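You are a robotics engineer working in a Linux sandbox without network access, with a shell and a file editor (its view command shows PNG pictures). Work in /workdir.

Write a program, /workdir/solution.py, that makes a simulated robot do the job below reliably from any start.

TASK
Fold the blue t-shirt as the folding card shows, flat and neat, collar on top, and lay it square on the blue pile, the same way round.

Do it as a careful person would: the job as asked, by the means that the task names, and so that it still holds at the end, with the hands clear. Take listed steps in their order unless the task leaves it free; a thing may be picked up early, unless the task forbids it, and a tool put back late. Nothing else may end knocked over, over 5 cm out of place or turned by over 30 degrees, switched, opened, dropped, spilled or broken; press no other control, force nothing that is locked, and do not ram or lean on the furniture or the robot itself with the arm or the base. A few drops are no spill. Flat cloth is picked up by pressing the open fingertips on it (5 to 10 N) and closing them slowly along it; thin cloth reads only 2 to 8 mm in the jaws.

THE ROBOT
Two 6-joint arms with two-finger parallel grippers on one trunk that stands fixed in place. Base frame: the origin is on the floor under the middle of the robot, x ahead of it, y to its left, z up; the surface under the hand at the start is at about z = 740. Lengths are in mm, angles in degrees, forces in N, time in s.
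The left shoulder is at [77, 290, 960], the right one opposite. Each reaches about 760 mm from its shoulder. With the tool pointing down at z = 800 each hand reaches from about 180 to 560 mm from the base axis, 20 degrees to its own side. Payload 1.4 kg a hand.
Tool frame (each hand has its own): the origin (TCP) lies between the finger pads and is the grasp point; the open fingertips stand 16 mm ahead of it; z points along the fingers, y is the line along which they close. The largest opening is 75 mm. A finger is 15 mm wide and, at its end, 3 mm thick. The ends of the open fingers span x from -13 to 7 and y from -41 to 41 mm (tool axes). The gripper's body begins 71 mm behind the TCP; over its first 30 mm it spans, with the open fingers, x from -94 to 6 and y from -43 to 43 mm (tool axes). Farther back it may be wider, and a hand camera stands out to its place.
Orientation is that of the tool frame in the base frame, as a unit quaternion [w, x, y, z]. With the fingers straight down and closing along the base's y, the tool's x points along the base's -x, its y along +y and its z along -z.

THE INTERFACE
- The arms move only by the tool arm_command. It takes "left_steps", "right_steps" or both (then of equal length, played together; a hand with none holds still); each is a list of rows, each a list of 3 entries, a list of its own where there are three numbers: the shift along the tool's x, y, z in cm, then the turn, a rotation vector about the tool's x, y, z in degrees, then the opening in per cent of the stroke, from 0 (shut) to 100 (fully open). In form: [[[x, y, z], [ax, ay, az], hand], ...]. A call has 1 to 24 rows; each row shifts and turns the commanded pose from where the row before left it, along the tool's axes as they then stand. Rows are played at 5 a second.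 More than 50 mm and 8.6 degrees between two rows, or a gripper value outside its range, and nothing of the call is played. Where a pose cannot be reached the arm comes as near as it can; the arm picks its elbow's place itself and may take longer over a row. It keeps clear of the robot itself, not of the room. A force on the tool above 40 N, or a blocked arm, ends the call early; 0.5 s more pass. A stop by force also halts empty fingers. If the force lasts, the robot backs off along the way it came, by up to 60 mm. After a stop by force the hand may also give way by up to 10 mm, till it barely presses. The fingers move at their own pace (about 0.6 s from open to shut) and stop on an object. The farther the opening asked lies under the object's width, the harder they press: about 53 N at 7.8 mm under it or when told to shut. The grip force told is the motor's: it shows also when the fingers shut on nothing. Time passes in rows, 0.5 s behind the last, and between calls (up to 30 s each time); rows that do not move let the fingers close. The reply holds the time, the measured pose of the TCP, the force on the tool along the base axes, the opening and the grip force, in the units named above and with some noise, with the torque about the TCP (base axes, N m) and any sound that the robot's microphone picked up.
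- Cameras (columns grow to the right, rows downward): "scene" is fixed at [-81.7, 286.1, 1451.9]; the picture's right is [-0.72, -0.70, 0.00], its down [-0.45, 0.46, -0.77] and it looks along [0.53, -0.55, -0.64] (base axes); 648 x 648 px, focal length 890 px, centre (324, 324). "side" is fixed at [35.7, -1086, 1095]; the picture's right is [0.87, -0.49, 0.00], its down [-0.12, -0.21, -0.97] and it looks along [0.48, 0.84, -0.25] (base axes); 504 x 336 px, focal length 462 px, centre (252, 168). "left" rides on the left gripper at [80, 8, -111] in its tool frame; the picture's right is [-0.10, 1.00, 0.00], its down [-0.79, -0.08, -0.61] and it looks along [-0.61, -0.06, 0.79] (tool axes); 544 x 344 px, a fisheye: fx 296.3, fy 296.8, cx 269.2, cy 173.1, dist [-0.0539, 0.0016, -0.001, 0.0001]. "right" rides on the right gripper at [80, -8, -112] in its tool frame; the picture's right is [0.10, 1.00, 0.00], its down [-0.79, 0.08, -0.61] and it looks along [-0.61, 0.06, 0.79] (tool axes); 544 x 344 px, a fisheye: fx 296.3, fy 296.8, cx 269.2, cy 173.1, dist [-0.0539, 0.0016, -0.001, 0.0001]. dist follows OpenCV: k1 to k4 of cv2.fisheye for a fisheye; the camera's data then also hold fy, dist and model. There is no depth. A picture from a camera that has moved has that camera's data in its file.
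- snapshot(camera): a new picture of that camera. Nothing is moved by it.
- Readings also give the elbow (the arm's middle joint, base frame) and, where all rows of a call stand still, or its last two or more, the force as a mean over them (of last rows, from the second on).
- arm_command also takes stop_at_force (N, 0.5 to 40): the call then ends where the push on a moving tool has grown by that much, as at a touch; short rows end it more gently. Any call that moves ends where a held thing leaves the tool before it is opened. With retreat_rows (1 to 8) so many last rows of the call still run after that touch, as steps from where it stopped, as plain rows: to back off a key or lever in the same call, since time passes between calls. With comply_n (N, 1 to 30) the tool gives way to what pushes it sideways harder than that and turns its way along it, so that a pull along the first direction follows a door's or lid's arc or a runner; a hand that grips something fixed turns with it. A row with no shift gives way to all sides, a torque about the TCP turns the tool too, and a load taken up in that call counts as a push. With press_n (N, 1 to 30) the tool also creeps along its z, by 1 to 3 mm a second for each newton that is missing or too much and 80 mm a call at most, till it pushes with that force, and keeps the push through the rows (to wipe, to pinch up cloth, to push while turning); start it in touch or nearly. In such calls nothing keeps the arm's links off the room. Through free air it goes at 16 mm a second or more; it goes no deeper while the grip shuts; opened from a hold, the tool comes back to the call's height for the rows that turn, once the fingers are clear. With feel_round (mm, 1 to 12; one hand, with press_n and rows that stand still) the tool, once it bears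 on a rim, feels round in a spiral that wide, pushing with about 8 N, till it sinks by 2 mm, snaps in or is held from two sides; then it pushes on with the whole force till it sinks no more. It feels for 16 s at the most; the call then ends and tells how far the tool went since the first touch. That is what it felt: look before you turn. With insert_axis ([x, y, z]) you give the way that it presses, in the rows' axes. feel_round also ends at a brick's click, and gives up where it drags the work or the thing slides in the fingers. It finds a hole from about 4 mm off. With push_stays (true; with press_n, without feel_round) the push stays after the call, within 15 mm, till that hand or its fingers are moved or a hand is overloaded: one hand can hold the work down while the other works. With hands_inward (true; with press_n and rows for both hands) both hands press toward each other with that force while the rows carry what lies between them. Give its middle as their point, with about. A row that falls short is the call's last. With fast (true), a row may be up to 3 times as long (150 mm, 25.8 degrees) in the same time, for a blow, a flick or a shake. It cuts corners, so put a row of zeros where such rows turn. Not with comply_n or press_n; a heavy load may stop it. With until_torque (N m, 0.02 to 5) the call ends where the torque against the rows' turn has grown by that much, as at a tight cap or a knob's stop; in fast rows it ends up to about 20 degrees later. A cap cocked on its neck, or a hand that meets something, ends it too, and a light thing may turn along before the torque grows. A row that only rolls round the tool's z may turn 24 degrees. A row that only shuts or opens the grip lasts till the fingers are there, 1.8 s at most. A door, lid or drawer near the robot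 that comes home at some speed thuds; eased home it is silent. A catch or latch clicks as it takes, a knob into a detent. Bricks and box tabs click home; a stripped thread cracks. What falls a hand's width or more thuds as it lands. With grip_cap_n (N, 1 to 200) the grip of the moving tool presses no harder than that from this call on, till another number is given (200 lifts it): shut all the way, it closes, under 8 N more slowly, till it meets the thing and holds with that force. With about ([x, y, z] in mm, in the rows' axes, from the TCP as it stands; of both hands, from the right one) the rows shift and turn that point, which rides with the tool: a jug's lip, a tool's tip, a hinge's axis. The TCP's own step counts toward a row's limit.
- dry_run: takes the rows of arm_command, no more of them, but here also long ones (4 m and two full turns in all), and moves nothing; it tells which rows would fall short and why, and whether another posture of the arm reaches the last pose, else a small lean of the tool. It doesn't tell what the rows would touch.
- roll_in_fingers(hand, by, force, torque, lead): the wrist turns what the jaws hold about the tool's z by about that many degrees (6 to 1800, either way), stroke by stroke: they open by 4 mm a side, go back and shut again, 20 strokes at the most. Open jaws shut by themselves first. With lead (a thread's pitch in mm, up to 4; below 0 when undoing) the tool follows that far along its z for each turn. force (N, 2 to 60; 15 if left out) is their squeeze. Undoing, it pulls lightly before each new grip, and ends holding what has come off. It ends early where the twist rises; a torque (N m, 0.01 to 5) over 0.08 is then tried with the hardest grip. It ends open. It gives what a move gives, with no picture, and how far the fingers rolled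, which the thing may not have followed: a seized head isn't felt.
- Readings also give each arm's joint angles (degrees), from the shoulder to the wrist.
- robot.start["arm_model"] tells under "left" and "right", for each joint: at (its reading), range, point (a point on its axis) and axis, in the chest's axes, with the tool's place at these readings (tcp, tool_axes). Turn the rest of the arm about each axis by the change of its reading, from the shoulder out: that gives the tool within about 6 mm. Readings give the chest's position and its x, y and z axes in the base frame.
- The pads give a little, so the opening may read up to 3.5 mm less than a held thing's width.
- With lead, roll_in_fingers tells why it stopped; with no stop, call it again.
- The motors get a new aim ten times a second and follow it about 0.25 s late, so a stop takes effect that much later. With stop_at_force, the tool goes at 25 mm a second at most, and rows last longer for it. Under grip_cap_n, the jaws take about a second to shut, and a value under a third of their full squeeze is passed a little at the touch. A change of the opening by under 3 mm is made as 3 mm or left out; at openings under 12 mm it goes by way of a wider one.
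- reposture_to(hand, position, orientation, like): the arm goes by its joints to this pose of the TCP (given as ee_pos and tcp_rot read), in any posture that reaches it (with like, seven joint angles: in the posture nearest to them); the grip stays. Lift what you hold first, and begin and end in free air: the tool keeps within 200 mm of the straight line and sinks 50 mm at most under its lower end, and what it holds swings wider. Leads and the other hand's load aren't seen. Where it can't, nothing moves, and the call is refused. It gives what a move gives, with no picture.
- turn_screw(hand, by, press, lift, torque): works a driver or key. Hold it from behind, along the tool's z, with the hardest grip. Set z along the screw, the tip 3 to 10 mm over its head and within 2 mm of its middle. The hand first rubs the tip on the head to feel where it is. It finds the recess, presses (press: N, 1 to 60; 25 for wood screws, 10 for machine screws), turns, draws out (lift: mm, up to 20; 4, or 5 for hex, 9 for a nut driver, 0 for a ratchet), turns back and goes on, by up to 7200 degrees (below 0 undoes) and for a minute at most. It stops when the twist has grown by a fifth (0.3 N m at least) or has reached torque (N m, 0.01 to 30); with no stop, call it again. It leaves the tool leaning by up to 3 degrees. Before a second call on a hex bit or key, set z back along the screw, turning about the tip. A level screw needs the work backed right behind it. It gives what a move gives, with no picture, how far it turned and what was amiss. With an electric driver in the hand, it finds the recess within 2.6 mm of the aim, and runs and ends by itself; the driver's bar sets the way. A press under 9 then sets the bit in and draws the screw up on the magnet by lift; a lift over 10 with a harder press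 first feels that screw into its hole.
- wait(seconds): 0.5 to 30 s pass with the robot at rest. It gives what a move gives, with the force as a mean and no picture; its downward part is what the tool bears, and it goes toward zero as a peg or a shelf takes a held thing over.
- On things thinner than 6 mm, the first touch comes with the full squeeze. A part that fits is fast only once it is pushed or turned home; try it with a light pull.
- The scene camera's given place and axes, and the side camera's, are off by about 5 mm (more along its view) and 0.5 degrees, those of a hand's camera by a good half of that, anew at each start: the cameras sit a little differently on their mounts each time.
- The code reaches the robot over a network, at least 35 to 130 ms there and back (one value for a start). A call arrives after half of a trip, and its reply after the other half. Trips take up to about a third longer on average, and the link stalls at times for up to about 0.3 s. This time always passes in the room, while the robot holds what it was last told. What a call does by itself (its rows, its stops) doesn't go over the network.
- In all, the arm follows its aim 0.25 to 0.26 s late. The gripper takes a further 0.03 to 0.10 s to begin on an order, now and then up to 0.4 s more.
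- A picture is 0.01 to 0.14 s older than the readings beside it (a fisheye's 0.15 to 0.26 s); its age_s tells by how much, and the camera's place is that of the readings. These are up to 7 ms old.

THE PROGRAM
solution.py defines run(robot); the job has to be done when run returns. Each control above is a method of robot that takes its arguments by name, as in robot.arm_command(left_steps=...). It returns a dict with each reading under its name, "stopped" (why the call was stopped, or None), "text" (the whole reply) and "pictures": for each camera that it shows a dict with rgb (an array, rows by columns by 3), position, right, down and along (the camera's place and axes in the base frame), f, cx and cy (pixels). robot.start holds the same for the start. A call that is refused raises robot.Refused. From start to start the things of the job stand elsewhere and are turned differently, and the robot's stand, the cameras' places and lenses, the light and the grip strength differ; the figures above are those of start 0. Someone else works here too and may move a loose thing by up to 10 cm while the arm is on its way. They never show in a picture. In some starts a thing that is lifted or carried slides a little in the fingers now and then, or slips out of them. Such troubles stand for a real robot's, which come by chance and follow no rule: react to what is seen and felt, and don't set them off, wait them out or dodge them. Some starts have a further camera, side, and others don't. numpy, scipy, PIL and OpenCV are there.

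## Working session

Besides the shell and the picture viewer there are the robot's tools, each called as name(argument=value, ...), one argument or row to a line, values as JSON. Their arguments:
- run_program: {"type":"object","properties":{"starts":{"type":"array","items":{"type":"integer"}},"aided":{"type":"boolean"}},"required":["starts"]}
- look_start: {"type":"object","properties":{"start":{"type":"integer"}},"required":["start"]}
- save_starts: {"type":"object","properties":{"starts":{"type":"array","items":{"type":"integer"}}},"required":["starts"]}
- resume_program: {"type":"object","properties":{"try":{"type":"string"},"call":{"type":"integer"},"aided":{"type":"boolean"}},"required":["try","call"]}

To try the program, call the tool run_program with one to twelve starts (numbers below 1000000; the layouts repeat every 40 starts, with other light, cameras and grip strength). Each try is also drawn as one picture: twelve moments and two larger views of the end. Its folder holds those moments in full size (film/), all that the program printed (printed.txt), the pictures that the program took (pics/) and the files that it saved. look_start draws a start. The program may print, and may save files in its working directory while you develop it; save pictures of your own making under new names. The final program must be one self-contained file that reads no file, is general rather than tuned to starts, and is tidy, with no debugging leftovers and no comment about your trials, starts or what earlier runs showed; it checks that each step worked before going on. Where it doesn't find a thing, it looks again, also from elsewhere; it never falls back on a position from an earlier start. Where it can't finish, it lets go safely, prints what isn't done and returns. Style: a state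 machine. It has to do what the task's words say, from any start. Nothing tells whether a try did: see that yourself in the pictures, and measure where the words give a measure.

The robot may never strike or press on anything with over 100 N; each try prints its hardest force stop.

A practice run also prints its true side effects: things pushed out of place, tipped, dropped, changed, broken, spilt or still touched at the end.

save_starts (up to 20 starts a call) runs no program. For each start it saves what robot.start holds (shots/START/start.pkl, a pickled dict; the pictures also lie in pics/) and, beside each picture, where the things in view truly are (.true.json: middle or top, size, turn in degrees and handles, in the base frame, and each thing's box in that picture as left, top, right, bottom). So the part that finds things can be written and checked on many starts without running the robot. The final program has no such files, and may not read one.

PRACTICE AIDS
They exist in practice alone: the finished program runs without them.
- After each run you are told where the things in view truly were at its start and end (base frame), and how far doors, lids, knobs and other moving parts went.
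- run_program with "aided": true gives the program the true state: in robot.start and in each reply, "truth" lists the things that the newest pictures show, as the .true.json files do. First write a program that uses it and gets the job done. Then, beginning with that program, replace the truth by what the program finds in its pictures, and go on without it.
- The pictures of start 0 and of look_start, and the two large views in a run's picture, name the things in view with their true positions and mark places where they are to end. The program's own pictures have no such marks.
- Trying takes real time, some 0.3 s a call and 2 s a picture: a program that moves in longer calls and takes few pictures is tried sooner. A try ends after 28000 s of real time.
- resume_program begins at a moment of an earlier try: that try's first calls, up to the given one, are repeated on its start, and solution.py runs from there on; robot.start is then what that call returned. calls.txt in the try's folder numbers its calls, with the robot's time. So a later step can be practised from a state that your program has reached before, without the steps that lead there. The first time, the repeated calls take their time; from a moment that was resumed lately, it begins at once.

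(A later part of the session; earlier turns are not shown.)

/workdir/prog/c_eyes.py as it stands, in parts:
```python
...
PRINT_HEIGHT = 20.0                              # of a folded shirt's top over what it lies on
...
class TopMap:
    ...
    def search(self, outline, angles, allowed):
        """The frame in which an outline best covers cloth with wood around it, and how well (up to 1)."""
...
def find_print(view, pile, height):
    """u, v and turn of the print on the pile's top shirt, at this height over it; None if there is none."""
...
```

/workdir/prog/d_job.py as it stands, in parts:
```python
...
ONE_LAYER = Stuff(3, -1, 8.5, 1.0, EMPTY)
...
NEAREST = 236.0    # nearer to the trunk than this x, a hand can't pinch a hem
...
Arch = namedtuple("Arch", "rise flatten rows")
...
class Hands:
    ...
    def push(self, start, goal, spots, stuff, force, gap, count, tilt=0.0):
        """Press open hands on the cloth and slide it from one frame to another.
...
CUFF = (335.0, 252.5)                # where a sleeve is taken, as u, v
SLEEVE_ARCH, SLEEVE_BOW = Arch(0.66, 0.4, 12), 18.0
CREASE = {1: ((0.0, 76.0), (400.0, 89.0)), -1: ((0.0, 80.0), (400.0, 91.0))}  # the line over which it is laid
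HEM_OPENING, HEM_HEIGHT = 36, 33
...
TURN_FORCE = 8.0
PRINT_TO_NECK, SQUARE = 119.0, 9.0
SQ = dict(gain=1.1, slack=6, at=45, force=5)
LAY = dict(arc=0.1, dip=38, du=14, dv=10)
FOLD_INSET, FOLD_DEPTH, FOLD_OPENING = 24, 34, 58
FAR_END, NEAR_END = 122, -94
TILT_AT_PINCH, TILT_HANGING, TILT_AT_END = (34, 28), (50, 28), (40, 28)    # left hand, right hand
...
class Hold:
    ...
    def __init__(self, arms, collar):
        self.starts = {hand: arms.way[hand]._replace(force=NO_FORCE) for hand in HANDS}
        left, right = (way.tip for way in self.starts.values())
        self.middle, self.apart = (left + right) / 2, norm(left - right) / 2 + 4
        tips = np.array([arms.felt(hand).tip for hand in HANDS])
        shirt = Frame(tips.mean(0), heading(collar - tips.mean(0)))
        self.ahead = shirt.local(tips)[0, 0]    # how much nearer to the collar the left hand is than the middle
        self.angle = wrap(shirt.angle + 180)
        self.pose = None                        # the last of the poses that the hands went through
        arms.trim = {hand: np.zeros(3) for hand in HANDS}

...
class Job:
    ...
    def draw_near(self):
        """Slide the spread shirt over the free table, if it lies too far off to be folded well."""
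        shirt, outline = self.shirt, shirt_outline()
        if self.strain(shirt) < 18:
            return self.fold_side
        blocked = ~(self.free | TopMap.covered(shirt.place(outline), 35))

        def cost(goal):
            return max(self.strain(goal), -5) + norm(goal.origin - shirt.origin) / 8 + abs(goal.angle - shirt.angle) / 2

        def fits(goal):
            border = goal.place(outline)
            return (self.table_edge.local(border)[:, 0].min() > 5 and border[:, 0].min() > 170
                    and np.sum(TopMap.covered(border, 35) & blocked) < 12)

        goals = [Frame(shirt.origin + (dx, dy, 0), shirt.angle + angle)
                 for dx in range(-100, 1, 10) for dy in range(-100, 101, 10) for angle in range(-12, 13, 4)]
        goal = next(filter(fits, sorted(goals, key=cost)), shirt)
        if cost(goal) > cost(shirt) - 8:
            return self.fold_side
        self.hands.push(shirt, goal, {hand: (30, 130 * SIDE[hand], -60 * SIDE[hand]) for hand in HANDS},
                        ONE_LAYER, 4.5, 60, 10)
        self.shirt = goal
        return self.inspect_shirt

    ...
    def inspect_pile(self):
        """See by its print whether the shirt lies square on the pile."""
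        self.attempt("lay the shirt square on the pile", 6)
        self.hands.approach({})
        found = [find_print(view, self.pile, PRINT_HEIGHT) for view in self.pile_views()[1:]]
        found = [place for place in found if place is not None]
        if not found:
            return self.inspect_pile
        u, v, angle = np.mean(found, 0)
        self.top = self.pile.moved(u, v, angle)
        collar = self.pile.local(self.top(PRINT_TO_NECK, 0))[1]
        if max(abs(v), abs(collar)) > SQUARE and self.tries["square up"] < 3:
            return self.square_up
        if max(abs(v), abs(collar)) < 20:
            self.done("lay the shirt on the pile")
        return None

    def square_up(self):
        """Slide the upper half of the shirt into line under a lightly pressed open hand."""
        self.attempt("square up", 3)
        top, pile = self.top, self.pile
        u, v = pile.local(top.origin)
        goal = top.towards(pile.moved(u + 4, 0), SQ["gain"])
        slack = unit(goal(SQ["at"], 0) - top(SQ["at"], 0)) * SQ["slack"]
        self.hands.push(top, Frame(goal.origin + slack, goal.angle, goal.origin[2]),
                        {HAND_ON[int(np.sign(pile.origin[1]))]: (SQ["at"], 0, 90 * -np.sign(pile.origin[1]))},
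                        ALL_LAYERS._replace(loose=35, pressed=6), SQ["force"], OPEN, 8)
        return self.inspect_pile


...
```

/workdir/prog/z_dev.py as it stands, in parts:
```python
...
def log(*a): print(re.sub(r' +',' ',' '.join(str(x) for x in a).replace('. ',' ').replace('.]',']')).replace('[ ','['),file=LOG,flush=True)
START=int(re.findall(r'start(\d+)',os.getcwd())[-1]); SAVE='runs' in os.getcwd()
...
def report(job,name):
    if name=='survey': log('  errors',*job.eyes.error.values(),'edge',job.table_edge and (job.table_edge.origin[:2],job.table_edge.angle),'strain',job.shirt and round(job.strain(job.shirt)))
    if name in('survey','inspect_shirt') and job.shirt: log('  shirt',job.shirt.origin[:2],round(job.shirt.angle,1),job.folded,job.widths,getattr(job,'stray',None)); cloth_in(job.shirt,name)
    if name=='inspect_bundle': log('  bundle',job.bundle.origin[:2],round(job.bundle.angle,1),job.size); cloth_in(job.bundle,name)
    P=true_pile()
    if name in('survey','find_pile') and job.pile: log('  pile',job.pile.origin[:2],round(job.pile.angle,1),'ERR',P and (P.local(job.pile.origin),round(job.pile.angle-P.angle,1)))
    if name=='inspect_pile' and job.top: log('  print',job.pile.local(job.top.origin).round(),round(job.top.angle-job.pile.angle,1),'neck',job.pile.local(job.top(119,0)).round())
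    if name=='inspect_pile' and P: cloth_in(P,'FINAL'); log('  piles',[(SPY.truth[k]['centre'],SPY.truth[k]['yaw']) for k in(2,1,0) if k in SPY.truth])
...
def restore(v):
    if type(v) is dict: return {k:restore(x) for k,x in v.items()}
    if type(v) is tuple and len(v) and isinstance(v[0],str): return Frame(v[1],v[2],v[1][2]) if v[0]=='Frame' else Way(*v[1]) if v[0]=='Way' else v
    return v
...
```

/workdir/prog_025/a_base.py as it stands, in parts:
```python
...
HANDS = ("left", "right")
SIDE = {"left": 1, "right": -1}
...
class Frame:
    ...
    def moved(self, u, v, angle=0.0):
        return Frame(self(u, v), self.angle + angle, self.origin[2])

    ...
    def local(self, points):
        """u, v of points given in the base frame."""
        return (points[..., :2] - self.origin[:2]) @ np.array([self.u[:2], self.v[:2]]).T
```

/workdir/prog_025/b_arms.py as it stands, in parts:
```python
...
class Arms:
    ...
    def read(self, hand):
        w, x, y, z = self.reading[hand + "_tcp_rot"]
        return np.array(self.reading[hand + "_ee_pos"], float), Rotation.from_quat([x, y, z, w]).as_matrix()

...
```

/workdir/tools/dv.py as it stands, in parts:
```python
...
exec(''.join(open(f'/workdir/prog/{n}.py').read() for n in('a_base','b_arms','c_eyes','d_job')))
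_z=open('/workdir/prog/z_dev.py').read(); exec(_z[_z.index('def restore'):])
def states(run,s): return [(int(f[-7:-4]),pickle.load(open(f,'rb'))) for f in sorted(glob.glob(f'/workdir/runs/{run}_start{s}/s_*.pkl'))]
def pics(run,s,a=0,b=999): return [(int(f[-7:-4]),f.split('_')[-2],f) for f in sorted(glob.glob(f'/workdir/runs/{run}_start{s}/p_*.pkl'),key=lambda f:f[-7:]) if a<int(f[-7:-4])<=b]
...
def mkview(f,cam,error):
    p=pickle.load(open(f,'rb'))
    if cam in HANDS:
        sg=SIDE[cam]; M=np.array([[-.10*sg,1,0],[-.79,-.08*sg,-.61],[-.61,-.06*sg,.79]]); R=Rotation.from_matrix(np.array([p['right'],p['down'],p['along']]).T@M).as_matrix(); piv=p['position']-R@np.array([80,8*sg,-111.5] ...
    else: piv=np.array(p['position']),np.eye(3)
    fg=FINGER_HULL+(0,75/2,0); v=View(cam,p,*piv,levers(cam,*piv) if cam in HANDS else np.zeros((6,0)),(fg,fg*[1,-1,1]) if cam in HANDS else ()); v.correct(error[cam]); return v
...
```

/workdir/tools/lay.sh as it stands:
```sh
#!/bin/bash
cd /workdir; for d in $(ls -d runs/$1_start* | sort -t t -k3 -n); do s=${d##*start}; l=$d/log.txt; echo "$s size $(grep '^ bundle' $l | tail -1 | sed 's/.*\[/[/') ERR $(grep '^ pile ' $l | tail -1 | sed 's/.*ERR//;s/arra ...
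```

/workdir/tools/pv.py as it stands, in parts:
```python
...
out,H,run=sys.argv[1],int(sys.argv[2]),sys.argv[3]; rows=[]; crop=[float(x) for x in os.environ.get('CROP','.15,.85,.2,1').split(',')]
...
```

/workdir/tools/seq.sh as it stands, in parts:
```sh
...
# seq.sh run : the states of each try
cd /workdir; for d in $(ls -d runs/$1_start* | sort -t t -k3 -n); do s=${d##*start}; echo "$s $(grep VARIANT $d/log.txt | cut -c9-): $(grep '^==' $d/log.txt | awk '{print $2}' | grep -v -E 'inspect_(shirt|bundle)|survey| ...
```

```bash
cd /workdir; python3 tools/rv.py v/s31.png 031 "1 5 14 31 33/42 48 55 72 75" inspect_bundle:0; for s in 5 31 42; do grep -A22 '== fold_hem' runs/031_start$s/log.txt | grep -E 'shift|pinch t|fold_hem|lay_over|release' | tail -7 | cut -c1-200; done
```

```text
 shift left [2.9 -9.2 0 ]
 shift right [2.8 5 0 ]
 #66 pinch t109 | r [293 14 769] A[98 35 0] e[3 1 -5] r[1 -1 -1] F[-2 -1 1] g35.8 | l [276 114 769] A[-82 35 0] e[1 -4 -1] r[0 0 -1] F[-1 2 2] g36.0 
 #69 pinch t114 | r [301 15 744] A[98 35 0] e[11 15 7] r[1 2 -2] F[-3 -3 10] g7.6 | l [285 115 744] A[-82 35 0] e[0 -10 3] r[-1 2 -0] F[-4 0 7] g2.5 
 #72 fold_hem t117 | r [257 8 756] A[98 35 0] e[7 6 -2] r[-0 1 -1] F[4 1 -1] g4.3 | l [240 109 756] A[-82 35 -4] e[3 -1 -1] r[1 -0 0] F[1 0 -3] g2.5 
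 #73 lay_over t121 | r [593 55 772] A[97 35 -20] e[5 5 5] r[-0 1 -0] F[1 2 1] g4.3 | l [578 156 772] A[-82 35 15] e[-2 -2 -0] r[-1 0 -0] F[-2 -1 2] g2.5 
 #74 release t122 | r [593 55 842] A[97 35 -23] e[10 1 -1] r[-0 -0 -2] F[-2 0 -0] g27.9 | l [578 156 842] A[-82 35 15] e[8 1 7] r[-0 1 2] F[4 0 2] g27.4 
 shift left [6.4 -10.5 0 ]
 shift right [-9 -0.9 0 ]
 #49 pinch t86 | r [265 -5 769] A[90 36 0] e[1 -1 -1] r[-0 -0 0] F[2 0 2] g35.7 | l [281 99 769] A[-90 36 0] e[1 -3 -1] r[1 0 -1] F[-1 2 2] g35.7 
 #52 pinch t92 | r [274 -5 744] A[90 36 0] e[3 5 5] r[1 1 -1] F[-3 -3 7] g7.2 | l [290 99 744] A[-90 36 0] e[3 -9 6] r[-1 2 -0] F[-3 1 6] g4.2 
 #55 fold_hem t94 | r [227 -4 756] A[90 36 0] e[4 3 1] r[-1 1 -1] F[3 2 -1] g4.2 | l [243 99 756] A[-90 36 0] e[5 -2 -1] r[0 0 -0] F[3 -1 -2] g4.2 
 #56 lay_over t98 | r [578 -6 772] A[90 36 -15] e[-4 4 3] r[1 0 1] F[-0 0 2] g4.2 | l [579 98 772] A[-90 36 15] e[-1 -2 2] r[-1 -0 -0] F[1 -1 2] g2.7 
 #57 release t100 | r [578 -6 842] A[90 36 -15] e[8 1 9] r[-0 1 -1] F[8 2 2] g28.5 | l [579 98 842] A[-90 36 15] e[2 -0 6] r[-0 1 1] F[6 -1 0] g28.1 
 shift left [-3 -11 0]
 shift right [-1.1 -2.7 0 ]
 #49 pinch t90 | r [309 23 769] A[98 34 0] e[-1 -1 -8] r[1 -1 -0] F[-2 -1 1] g35.9 | l [291 134 769] A[-82 34 0] e[-5 0 -3] r[0 -0 -2] F[-2 1 2] g36.3 
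 #52 pinch t96 | r [318 24 744] A[98 34 0] e[12 16 9] r[1 2 -3] F[-3 -3 8] g6.2 | l [300 135 744] A[-82 34 0] e[1 -3 -1] r[-0 0 -0] F[-3 0 7] g5.5 
 #55 fold_hem t98 | r [253 15 756] A[98 34 0] e[8 6 0] r[-1 1 -1] F[3 3 -1] g6.2 | l [235 126 756] A[-82 34 -5] e[5 -0 -2] r[1 -0 0] F[3 -0 -3] g3.9 
 #56 lay_over t102 | r [593 64 772] A[96 34 -22] e[5 5 8] r[-0 -0 -1] F[-0 0 2] g5.9 | l [578 176 772] A[-82 34 15] e[-8 -3 -3] r[-1 0 -1] F[0 -1 1] g3.9 
 #57 release t104 | r [593 64 842] A[96 34 -25] e[5 -0 7] r[-1 0 -1] F[0 0 -1] g27.7 | l [578 176 842] A[-82 34 15] e[6 1 5] r[0 1 1] F[4 0 1] g28.5 
```

View /workdir/v/s31.png

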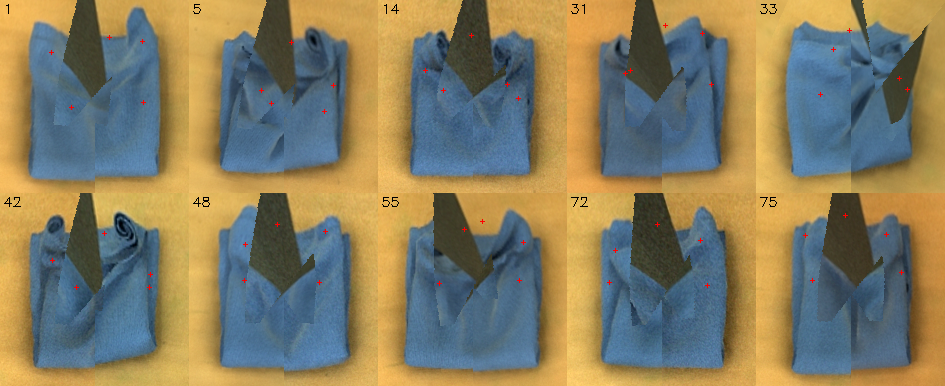

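```bash
cd /workdir; for r in 028 029; do for d in runs/${r}_start*; do l=$d/log.txt; echo "$r ${d##*start} $(grep VARIANT $l | cut -c9-) $(grep '^ shirt' $l | tail -1 | sed 's/.*{//;s/array//g;s/[(),]//g') $(grep 'T inspect_shirt' $l | tail -1 | sed 's/.*own //;s/ neck.*top/ top/;s/, / /g')"; done; done | sort -k3,3 -s
```

```text
028 143 bow+ 1: [92. 92] -1: [100.2 78.7]} [69.9 -153.7] [[63 -168 9] [-6 156 3] [346 238 3] [357 52 26]] top 38
028 145 bow+ 1: [92. 92] -1: [98.8 83 ]} [55.4 -136.4] [[41 -128 20] [-5 155 3] [347 237 2] [349 68 19]] top 40
028 149 bow+ 1: [92. 92] -1: [107.9 79.8]} [75.6 -145.5] [[73 -164 4] [4 159 3] [355 237 3] [362 67 14]] top 40
028 158 bow+ 1: [92. 92] -1: [102.5 84.3]} [66 -153.5] [[64 -168 13] [0 157 3] [352 237 3] [347 52 12]] top 36
029 223 bow- 1: [81.4 82.1] -1: [74.2 79 ]} None [[14 -72 13] [8 55 7] [354 -76 19] [349 63 18]] top 29
029 225 bow- 1: [65.6 77.1] -1: [69.3 84.1]} None [[22 -62 17] [19 51 21] [356 -86 25] [359 52 23]] top 29
029 229 bow- 1: [72.8 78.7] -1: [79.1 76.1]} None [[20 -75 19] [24 53 13] [362 -84 24] [354 51 20]] top 29
029 238 bow- 1: [78.3 85.1] -1: [76.9 80.5]} None [[17 -72 11] [16 63 9] [358 -74 17] [352 64 18]] top 27
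029 263 flat 1: [78.5 84.4] -1: [73.1 81.5]} None [[20 -71 12] [9 48 8] [360 -70 15] [359 20 14]] top 29
029 265 flat 1: [83.5 79.2] -1: [83.4 84.7]} None [[8 -11 9] [11 61 7] [358 -74 15] [357 22 17]] top 27
029 269 flat 1: [83.5 78.4] -1: [88.8 86.3]} None [[12 -75 8] [19 60 7] [359 -86 15] [359 -1 13]] top 30
029 278 flat 1: [84.6 83.9] -1: [78  87.8]} None [[21 -73 8] [17 66 13] [358 -75 15] [367 49 16]] top 28
029 183 low 1: [98.6 79.6] -1: [103.2 82.4]} None [[0 -96 8] [4 80 8] [338 -73 19] [324 45 19]] top 28
029 185 low 1: [93.2 75.3] -1: [90.4 79.3]} None [[10 -77 7] [6 77 9] [337 -80 20] [341 24 19]] top 29
029 189 low 1: [97.4 80.2] -1: [93.7 76.2]} None [[7 -85 11] [2 73 8] [333 -72 22] [333 71 17]] top 29
029 198 low 1: [106  73.2] -1: [97.4 82 ]} None [[10 -76 8] [6 79 7] [336 -82 17] [344 62 13]] top 24
028 103 rise 1: [92. 92] -1: [104.3 76.5]} [50.4 -120.9] [[27 -115 15] [-4 161 3] [346 242 2] [351 50 28]] top 33
028 105 rise 1: [92. 92] -1: [118.2 71.8]} [38.1 -116.5] [[18 -103 12] [0 157 3] [353 230 2] [338 55 21]] top 34
028 109 rise 1: [92. 92] -1: [98.2 76 ]} [66.8 -142.8] [[66 -158 4] [6 163 3] [353 239 2] [361 64 12]] top 34
028 118 rise 1: [111.6 83.5] -1: [101.6 78.9]} [37.8 153.5] [[2 -60 19] [46 155 3] [334 -75 14] [342 58 10]] top 32
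028 63 slope 1: [83.2 68.5] -1: [80.8 88.3]} [57.1 123.8] [[56 -122 5] [55 127 3] [371 -66 16] [352 54 18]] top 33
028 65 slope 1: [68.2 85.3] -1: [61.2 88 ]} None [[22 23 18] [17 46 7] [373 -70 16] [374 67 13]] top 36
028 69 slope 1: [92.6 77.3] -1: [82.4 90.9]} None [[52 -104 15] [67 113 3] [386 -77 18] [368 60 14]] top 32
028 78 slope 1: [96.2 81.1] -1: [113.1 58.5]} [71.7 -138.3] [[80 -156 8] [26 99 9] [366 -52 17] [344 82 10]] top 33
```

```bash
cd /workdir; for r in 025 031; do for d in runs/${r}_start*; do l=$d/log.txt; if [ $(grep -c 'T FINAL' $l) -gt 1 ]; then echo "$r ${d##*start} $(grep VARIANT $l | cut -c9-) $(grep 'T FINAL' $l | sed -n '1p;$p' | python3 -c "
import sys,re,numpy as np
R=[[np.array(eval(g)) for g in re.search(r'own (\[\[.*?\]\]) neck (\[.*?\])',l).groups()] for l in sys.stdin]
print('neck v',R[0][1][1],'->',R[1][1][1],'hem dv',(R[1][0]-R[0][0])[:2,1],'cuffs dv',(R[1][0]-R[0][0])[2:,1])")"; fi; done; done; cat > tools/t38.py <<'E'
import sys; sys.path.insert(0,'/workdir/tools'); from dv import *
run=sys.argv[1]
for d in sorted(glob.glob(f'/workdir/runs/{run}_start*')):
    s=d.split('start')[-1]; st=states(run,s); idx=[i for i,x in enumerate(st) if x[1]['name']=='lay_on_pile']
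    if not idx: continue
    i=idx[-1]; n,dd=st[i]; J=restore(dd['job']); err=restore(dd['eyes'])['error']; P=J['pile']; out=[]
    for _,c,f in pics(run,s,n):
        if 'p_lay' in f:
            v=mkview(f,c,err); x=find_print(v,P,PRINT_HEIGHT+5); T=v.lens['truth']
            out.append((c,None if x is None else (x.round().astype(int).tolist(),round(P.local(P.moved(*x)(119,0))[1]))))
    print(s,out,'true neck',P.local(np.array(T['shirt']['neck'])).round())
E
python3 tools/t38.py 025; python3 tools/pv.py v/h1.png 230 025 "0 17 29 38" lay_right lay_left lay_scene
```

```text
025 23 0 0 neck v -17 -> -11 hem dv [1 2] cuffs dv [2 3]
025 24 1 0 neck v 8 -> -1 hem dv [-1 -4] cuffs dv [-5 -5]
025 29 1 0 neck v -18 -> -12 hem dv [3 2] cuffs dv [0 4]
025 34 0 1 neck v -8 -> -3 hem dv [3 1] cuffs dv [2 4]
025 38 0 0 neck v -25 -> -8 hem dv [-1  9] cuffs dv [14 17]
025 4 1 1 neck v 6 -> -5 hem dv [ 0 -6] cuffs dv [-3 -5]
025 7 1 0 neck v 23 -> 6 hem dv [ 4 -6] cuffs dv [ -6 -10]
031 1 0 neck v 1 -> -3 hem dv [ 0 -2] cuffs dv [-1 -2]
031 14 0 neck v -21 -> -6 hem dv [8 3] cuffs dv [ 4 10]
031 20 0 neck v 9 -> 8 hem dv [ 1 -2] cuffs dv [3 0]
031 31 0 neck v -2 -> -6 hem dv [-1 -1] cuffs dv [-1 -1]
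031 33 0 neck v 24 -> 14 hem dv [-1  0] cuffs dv [-4 -6]
031 48 1 neck v -12 -> -7 hem dv [ 1 -1] cuffs dv [0 1]
031 5 0 neck v -21 -> -8 hem dv [3 0] cuffs dv [0 2]
031 55 1 neck v 15 -> 8 hem dv [-1 -2] cuffs dv [-3 -3]
031 62 1 neck v 0 -> 3 hem dv [ 2 -1] cuffs dv [ 2 -2]
031 72 1 neck v 24 -> 13 hem dv [10 -5] cuffs dv [ 2 -2]
031 75 1 neck v 17 -> 15 hem dv [0 0] cuffs dv [ 0 -1]
0 [('scene', None), ('left', ([65, 15, 25], 65)), ('right', None)] true neck [101.  14.]
17 [('scene', None), ('left', ([64, -37, 22], 8)), ('right', None)] true neck [88. -8.]
23 [('scene', ([-15, -6, -3], -12)), ('left', None), ('right', None)] true neck [100. -19.]
24 [('scene', None), ('left', None), ('right', None)] true neck [88.  8.]
25 [('scene', None), ('left', ([-44, -87, 9], -68)), ('right', None)] true neck [85.  4.]
28 [('scene', None), ('left', None), ('right', None)] true neck [102.  -6.]
29 [('scene', None), ('left', None), ('right', None)] true neck [106. -21.]
3 [('scene', ([-2, 29, -4], 21)), ('left', None), ('right', None)] true neck [ 96. -16.]
34 [('scene', None), ('left', None), ('right', None)] true neck [92. -3.]
38 [('scene', None), ('left', None), ('right', None)] true neck [ 99. -33.]
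4 [('scene', None), ('left', None), ('right', None)] true neck [88. -0.]
7 [('scene', None), ('left', None), ('right', None)] true neck [82. 22.]
```

View /workdir/v/h1.png

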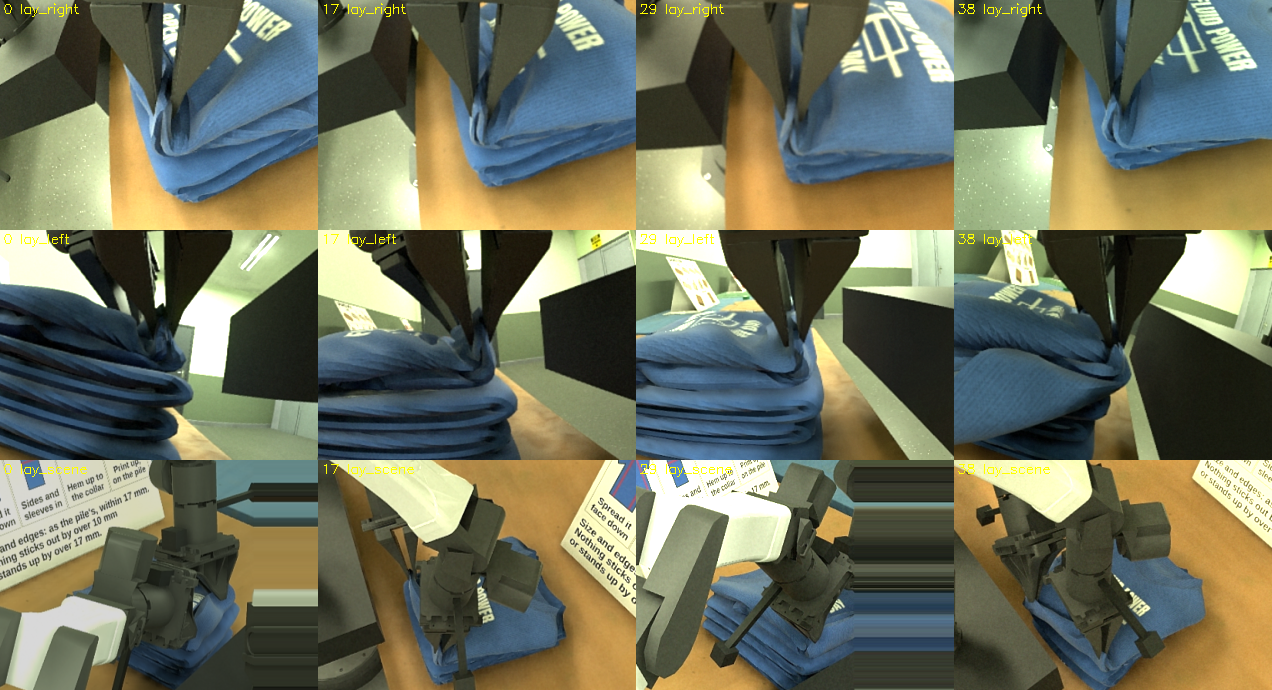

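```bash
cd /workdir; for s in 5 33 55 62; do echo $s; grep -m1 -A16 '== fold_hem' runs/031_start$s/log.txt | awk '/== inspect/{exit}{print}' | grep -E 'shift|pinch t|bear|!' | tail -5 | cut -c1-200; done; for s in 33 55; do grep -E '^ shirt|errors|== (tuck|make|draw)' runs/031_start$s/log.txt | cut -c1-200 | sed 's/errors.*edge/edge/;s/array//g;s/np.float64//g'; done; grep '!' runs/031_start62/log.txt
```

```text
5
 #50 pinch t87 | r [282 2 768] A[98 31 0] e[-1 -0 -6] r[1 -1 -0] F[-3 -1 1] g35.8 | l [266 121 768] A[-82 31 0] e[2 -2 -2] r[1 0 -1] F[-1 2 1] g35.7 
 #51 bear t88 | r [282 2 743] A[98 31 0] e[9 12 7] r[1 2 -2] F[-2 -4 12] g35.7 | l [266 121 743] A[-82 31 0] e[3 -5 3] r[1 1 -1] F[-2 3 14] g35.7 
 #52 bear t90 | r [282 2 743] A[98 31 0] e[9 14 8] r[1 2 -3] F[-2 -1 10] g35.7 | l [266 121 743] A[-82 31 0] e[5 -8 4] r[1 2 -1] F[-1 2 7] g35.7 
 #53 bear t91 | r [282 2 743] A[98 31 0] e[9 14 8] r[1 2 -2] F[-2 -1 9] g35.7 | l [266 121 743] A[-82 31 0] e[5 -8 3] r[1 2 -1] F[-1 2 10] g35.7 
 #54 pinch t93 | r [291 4 743] A[98 31 0] e[7 17 9] r[1 2 -2] F[-4 -2 9] g5.9 | l [275 122 743] A[-82 31 0] e[2 -11 3] r[-1 2 -1] F[-5 1 8] g2.4 
33
 shift right [-7.2 3.8 0 ]
 #79 pinch t144 | r [330 2 768] A[114 30 0] e[-2 0 -6] r[0 -0 2] F[-0 -1 2] g36.0 | l [281 122 768] A[-66 30 0] e[3 -3 3] r[-1 4 -0] F[-1 2 2] g35.5 
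 #80 bear t146 | r [330 2 743] A[114 30 0] e[-2 1 4] r[0 -0 2] F[0 -2 8] g36.0 | l [281 122 743] A[-66 30 0] e[0 -3 2] r[-1 3 -0] F[-0 1 7] g35.5 
 #81 bear t148 | r [330 2 743] A[114 30 0] e[-2 1 3] r[0 -0 2] F[0 -2 9] g36.0 | l [281 122 743] A[-66 30 0] e[2 -3 1] r[-1 3 -0] F[-2 2 11] g35.5 
 #82 pinch t150 | r [338 6 743] A[114 30 0] e[-3 4 3] r[0 0 3] F[-4 -3 9] g2.6 | l [289 126 743] A[-66 30 0] e[2 -7 1] r[-2 4 -0] F[-4 0 6] g1.9 
55
 shift right [-8.4 4.8 0 ]
 #71 pinch t136 | r [256 81 768] A[82 30 0] e[-1 -2 -3] r[-0 -1 1] F[-0 -2 2] g35.8 | l [298 206 768] A[-98 30 0] e[4 -0 -0] r[1 0 -0] F[-1 1 3] g35.6 
 #72 bear t138 | r [256 81 743] A[82 30 0] e[3 5 6] r[-1 1 -0] F[-2 -3 9] g35.8 | l [298 206 743] A[-98 30 0] e[0 0 1] r[1 0 -1] F[-1 2 10] g35.6 
 #73 bear t139 | r [256 81 743] A[82 30 0] e[3 5 6] r[-1 1 -0] F[-0 -1 8] g35.8 | l [298 206 743] A[-98 30 0] e[0 0 1] r[1 0 -1] F[-2 2 8] g35.6 
 #74 pinch t142 | r [265 80 743] A[82 30 0] e[5 7 6] r[0 1 -1] F[-3 -4 10] g6.7 | l [307 205 743] A[-98 30 0] e[-4 -1 0] r[1 1 -1] F[-4 1 8] g1.8 
62
 shift right [-2.4 -3.5 0 ]
 #39 pinch t72 | r [269 -75 768] A[101 33 0] e[3 2 -0] r[1 -0 -1] F[-0 1 1] g35.4 | l [250 35 768] A[-79 33 0] e[-0 -2 -3] r[1 -0 -1] F[-0 3 3] g36.4 
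 #40 bear t74 | r [269 -75 743] A[101 33 0] e[4 4 5] r[1 1 -1] F[-2 -1 10] g35.4 | l [250 35 743] A[-79 33 0] e[3 -7 4] r[0 1 -0] F[-1 2 11] g36.4 
 #41 bear t75 | r [269 -75 743] A[101 33 0] e[4 5 5] r[1 1 -1] F[-3 -3 9] g35.4 | l [250 35 743] A[-79 33 0] e[5 -10 5] r[0 2 0] F[-1 2 9] g36.4 
 #42 pinch t78 | r [278 -73 743] A[101 33 0] e[6 11 6] r[1 2 -1] F[-4 0 7] g6.1 | l [258 37 743] A[-79 33 0] e[3 -13 4] r[-1 2 0] F[-4 2 7] g2.4 
 edge (([157.5, -2.7]), -1.0) strain 64
 shirt [211 121.7] 11.3 () {} None
== draw_near call 8 t10 real38
 shirt [178.9 85.5] 11.3 () {1: ([92., 92]), -1: ([92., 92])} None
 shirt [207 86.4] 15.4 (-1,) {1: ([92., 92]), -1: ([102.5, 81.7])} None
 shirt [205.4 86.7] 14.9 (1, -1) {1: ([94.7, 74.3]), -1: ([101.3, 83.3])} [54.3 131.8]
== tuck_in call 51 t86 real1027
 shirt [206.2 82.9] 15.5 (1, -1) {1: ([90.1, 80 ]), -1: ([96.7, 81 ])} None
== make_room call 64 t110 real1281
 shirt [284.4 62.1] 24.5 (1, -1) {1: ([93.5, 79.4]), -1: ([103.9, 76.8])} None
 shirt [288.4 58.9] 24.9 (1, -1) {1: ([96.1, 81.1]), -1: ([98.1, 79.3])} None
 edge (([141.7, -1.2]), -0.5) strain 58
 shirt [231.5 168.7] -5.4 () {} None
== draw_near call 8 t11 real55
 shirt [204.6 161.4] -10.5 () {1: ([92., 92]), -1: ([92., 92])} None
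 shirt [210.6 149.3] -7.3 (-1,) {1: ([92., 92]), -1: ([90.7, 84.8])} None
 shirt [211.7 164 ] -9.4 (1, -1) {1: ([95.1, 92.1]), -1: ([105.4, 84.9])} [53.1 146.7]
== tuck_in call 44 t81 real817
 shirt [213.6 165.2] -9.3 (1, -1) {1: ([89.4, 94.1]), -1: ([104 , 87.6])} None
== make_room call 56 t103 real1029
 shirt [253.8 157.2] -8.2 (1, -1) {1: ([92.9, 93.7]), -1: ([102.4, 87 ])} None
 shirt [259 156.4] -8.2 (1, -1) {1: ([92.3, 94.3]), -1: ([95.3, 89.1])} None
 ! left hand out of reach, approached as far as the arm can: row 1 (row 1: the arm is stretched; short by 0.0 mm and 3.0 degrees)
```

```bash
cd /workdir; ls; ls var v | tr '\n' ' ' | cut -c1-1500; grep -l -i corner var/*.py exp* 2>/dev/null
```

```text
__pycache__
pics
prog
prog_019
prog_022
prog_024
prog_025
runs
shots
solution.py
src
start0
tools
v
var
v: a.png a1.png a2.png a3.png b.png cal.pkl cal.txt h1.png s31.png scenes0.png scenes1.png sides0.png sides1.png t31.png  var: v18.py v19.py v20.py v21.py v22.py v23.py v24.py v25.py v26.py v28.py v30.py v31.py 
var/v21.py
var/v22.py
```

```bash
cd /workdir; ls src runs | tr '\n' ' ' | cut -c1-1200; echo; cat var/v21.py | cut -c1-260; cat var/v22.py | cut -c1-260
```

```text
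runs: 003_start3 004_start0 004_start9 005_start17 005_start20 005_start24 005_start25 005_start28 005_start3 006_start0 006_start17 006_start3 007_start13 007_start19 007_start4 007_start6 008_start11 008_start17 008_start24 008_start25 008_start28 008_start29 008_start3 008_start7 009_start17 009_start20 009_start23 009_start24 009_start25 009_start28 009_start3 009_start34 009_start7 010_start17 010_start20 010_start23 010_start24 010_start25 010_start28 010_start3 010_start34 010_start7 011_start23 012_start23 013_start23 014_start11 014_start17 014_start20 014_start23 014_start24 014_start25 014_start28 014_start29 014_start3 014_start34 014_start38 014_start7 015_start17 015_start20 015_start23 015_start24 015_start25 015_start28 015_start29 015_start31 015_start33 015_start35 015_start38 015_start7 016_start0 017_start24 017_start25 017_start3 017_start32 017_start35 017_start7 018_start0 018_start17 018_start23 018_start24 018_start25 018_start28 018_start29 018_start3 018_start34 018_start38 018_start4 018_start7 019_start0 019_start17 019_start23 019_start24 019_start25 019_start28 019_start29 019_start3 019_start34 019_start38 019_start4 019_start7 020_start0 020_start17

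PLAN={0:0,3:0,7:0,17:1,23:1,24:1,25:2,28:2,29:2,34:3,38:3,4:3}
STOP='fold_hem make_room tuck_in'
def variant():
    global CREASE,CORNER,ARCH
    a=PLAN[START]; log('VARIANT',a)
    CREASE={1:((0,80),(400,90)),-1:((0,80),(400,92))}
    if a==0: CORNER=dict(u=35,depth=22,crease=((0,82),(280,167)),yaw=20)
    if a==1: CORNER=dict(u=35,depth=22,crease=((0,82),(420,167)),yaw=15)
    if a==2: CORNER=dict(u=60,depth=22,crease=((0,84),(330,167)),yaw=20); CREASE={1:((0,70),(400,90)),-1:((0,70),(400,92))}
    if a==3: CORNER=dict(u=35,depth=22,crease=((0,84),(700,167)),yaw=10)
_fc=Job.fold_corner
def fc(s,side): _fc(s,side); SPY.snapshot('scene','corner'); cloth_in(s.shirt,'corner')
Job.fold_corner=fc
PLAN={0:(0,0,4),3:(1,1,6),7:(1,0,8),17:(0,1,4),23:(1,0,6),24:(0,1,8),25:(1,1,4),28:(0,0,6),29:(1,0,8),34:(1,1,4),38:(0,1,6),4:(1,0,8)}
def variant():
    global HEM_OPENING,HEM_DEPTH,HEM_HEIGHT,TWO_LAYERS,FORCE
    a,c,FORCE=PLAN[START]; log('VARIANT',a,c,FORCE)
    if a==1: HEM_OPENING,HEM_DEPTH,HEM_HEIGHT=44,36.,30; TWO_LAYERS=Stuff(10,6,10.,1.,2.0)
    if c==1: LAY.update(lean=LEAN)
LEAN=3
_hang=Job.hanging
def hanging(s):
    _hang(s)
    if s.hang%2==0:
        for h in HANDS: SPY.snapshot(h,'lay')
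Job.hanging=hanging
def true_frame():
    P=true_pile(); t=SPY.truth['shirt']; C=np.array(t['corners']); C=C[np.argsort(P.local(C)[:,0])]; f,c=C[:2].mean(0),C[2:].mean(0)
    F=Frame(f,heading(c-f),802); return F.moved((F.local(np.array(t['neck']))[0]+11-6)/2,0)
_ip=Job.inspect_pile
def inspect_pile(s):
    _ip(s); s.n_ip=getattr(s,'n_ip',0)+1; P=true_pile(); F=true_frame(); log('  SQ',P.local(F.origin).round(),round(F.angle-P.angle))
    return s.square_up if s.n_ip<3 and (s.n_ip==1 or norm(P.local(F.origin))>7 or abs(F.angle-P.angle)>3) else None
def square_up(s):
    P=true_pile(); F=true_frame()
    if s.n_ip==1 and norm(P.local(F.origin))<12: P=P.moved(0,15)
    s.hands.push(F,P,{'right':(0,0,90 if START%2 else 0)},ALL_LAYERS._replace(loose=35,pressed=12),FORCE,OPEN,8); return s.inspect_pile
Job.inspect_pile=inspect_pile; Job.square_up=square_up
```

```bash
cd /workdir; for d in runs/021_start*; do l=$d/log.txt; echo "${d##*start} $(grep VARIANT $l | cut -c9-) | $(grep 'T corner' $l | sed 's/.*own //;s/ neck.*//;s/, / /g' | cut -d']' -f1,2 | tr '\n' ' ') | $(grep 'T inspect_shirt' $l | tail -1 | sed 's/.*own //;s/ neck.*top/ top/;s/, / /g')"; done | sort -k2,2 -s
```

```text
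0 0 | [[3 -177 3] [-13 155 3 [[6 -43 7] [41 18 21  | [[5 -47 7] [44 17 21] [321 238 9] [338 62 26]] top 26
3 0 | [[35 -36 10] [-3 159 3 [[34 -15 12] [6 162 3  | [[36 -29 12] [39 112 14] [347 -62 15] [328 46 18]] top 40
7 0 | [[41 -29 19] [-10 152 3 [[39 -2 18] [46 16 17  | [[41 -18 17] [48 -6 18] [351 -72 19] [345 45 19]] top 42
17 1 | [[31 -30 11] [-8 158 3  | [[31 -22 10] [-5 167 3] [345 252 3] [318 -241 2]] top 28
23 1 | [[46 -10 14] [2 160 3  | [[50 -15 13] [0 159 3] [349 249 3] [333 -248 2]] top 25
24 1 | [[-1 -169 3] [-3 163 3 [[-1 -56 8] [39 10 17  | [[2 -61 8] [42 5 17] [320 231 3] [334 69 19]] top 30
25 2 | [[34 -22 18] [-11 153 3 [[34 -6 18] [35 11 16  | [[34 4 18] [36 21 16] [332 235 3] [328 55 21]] top 34
28 2 | [[31 -36 11] [-10 151 3 [[36 -6 12] [5 174 3  | [[36 -21 12] [20 99 18] [353 -50 13] [339 34 17]] top 37
29 2 | [[36 -25 18] [-11 159 3  | [[41 -18 18] [-7 166 3] [342 257 3] [332 -232 2]] top 28
34 3 | [[10 -177 3] [-4 154 3 [[8 -7 18] [7 170 3  | [[11 -23 18] [7 69 8] [353 -60 14] [358 53 15]] top 28
38 3 | [[32 -19 26] [-7 159 3  | [[33 -15 26] [-4 164 3] [342 251 3] [304 -232 3]] top 28
4 3 | [[20 2 16] [-14 164 3  | [[21 9 16] [-12 171 3] [334 261 3] [302 -223 3]] top 31
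```

```bash
cd /workdir; python3 - <<'E'
p='/workdir/prog/d_job.py'; s=open(p).read()
def rep(a,b,n=1):
    global s
    assert s.count(a)==n,(a,s.count(a)); s=s.replace(a,b)
rep("Arch(0.66, 0.4, 12), 18.0","Arch(0.68, 0.4, 12), 26.0")
rep("CREASE = {1: ((0.0, 76.0), (400.0, 89.0)), -1: ((0.0, 80.0), (400.0, 91.0))}","CREASE = {1: ((0.0, 73.0), (400.0, 89.0)), -1: ((0.0, 74.0), (400.0, 91.0))}")
rep("self.ahead = shirt.local(tips)[0, 0]    # how much nearer to the collar the left hand is than the middle",
    "# How much nearer to the collar the left hand is than the middle; half of what is read is error.\n        self.ahead = 0.45 * shirt.local(tips)[0, 0]")
rep("122, -94","122, -87"); rep("arc=0.1","arc=0.4")
rep('''        self.hands.push(shirt, goal, {hand: (30, 130 * SIDE[hand], -60 * SIDE[hand]) for hand in HANDS},
                        ONE_LAYER, 4.5, 60, 10)''','''        spots = {hand: (30 + max([0] + [NEAREST + 8 - frame(30, 130 * side)[0] for frame in (shirt, goal)]),
                        130 * side, -60 * side) for hand, side in SIDE.items()}
        self.hands.push(shirt, goal, spots, ONE_LAYER, 4.5, 60, 10)''')
rep("PRINT_TO_NECK, SQUARE = 119.0, 9.0","PRINT_PLACE, PRINT_TO_NECK, SQUARE = -21.0, 115.0, 9.0")
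rep("SQ = dict(gain=1.1, slack=6, at=45, force=5)","SQ = dict(gain=1.1, slack=6, at=45, force=8, yaw=90)")
rep('''        if max(abs(v), abs(collar)) > SQUARE and self.tries["square up"] < 3:
            return self.square_up
        if max(abs(v), abs(collar)) < 20:''','''        miss = max(abs(v), abs(collar), PRINT_PLACE - u)
        if miss > SQUARE and self.tries["square up"] < 3:
            return self.square_up
        if miss < 20:''')
rep("pile.moved(u + 4, 0)","pile.moved(max(u + 3, PRINT_PLACE), 0)")
rep("(SQ[\"at\"], 0, 90 * -np.sign(pile.origin[1]))","(SQ[\"at\"], 0, SQ[\"yaw\"] * -np.sign(pile.origin[1]))")
open(p,'w').write(s)
p='/workdir/prog/z_dev.py'; s=open(p).read()
rep("job.top(119,0)","job.top(PRINT_TO_NECK,0)")
open(p,'w').write(s)
E
cat > var/v32.py <<'E'
PLAN={22:1,9:0,16:2,13:1,33:0,10:2,11:0,12:1,18:2,19:0,26:1,27:2}
def variant():
    global SQUARE
    a=PLAN[START%40]; log('VARIANT',a); SQUARE=7
    if a: SQ.update(yaw=0,at=60)
    if a==2: SQ.update(force=11)
E
tools/mk.sh var/v32.py
```

```text
(no output)
```

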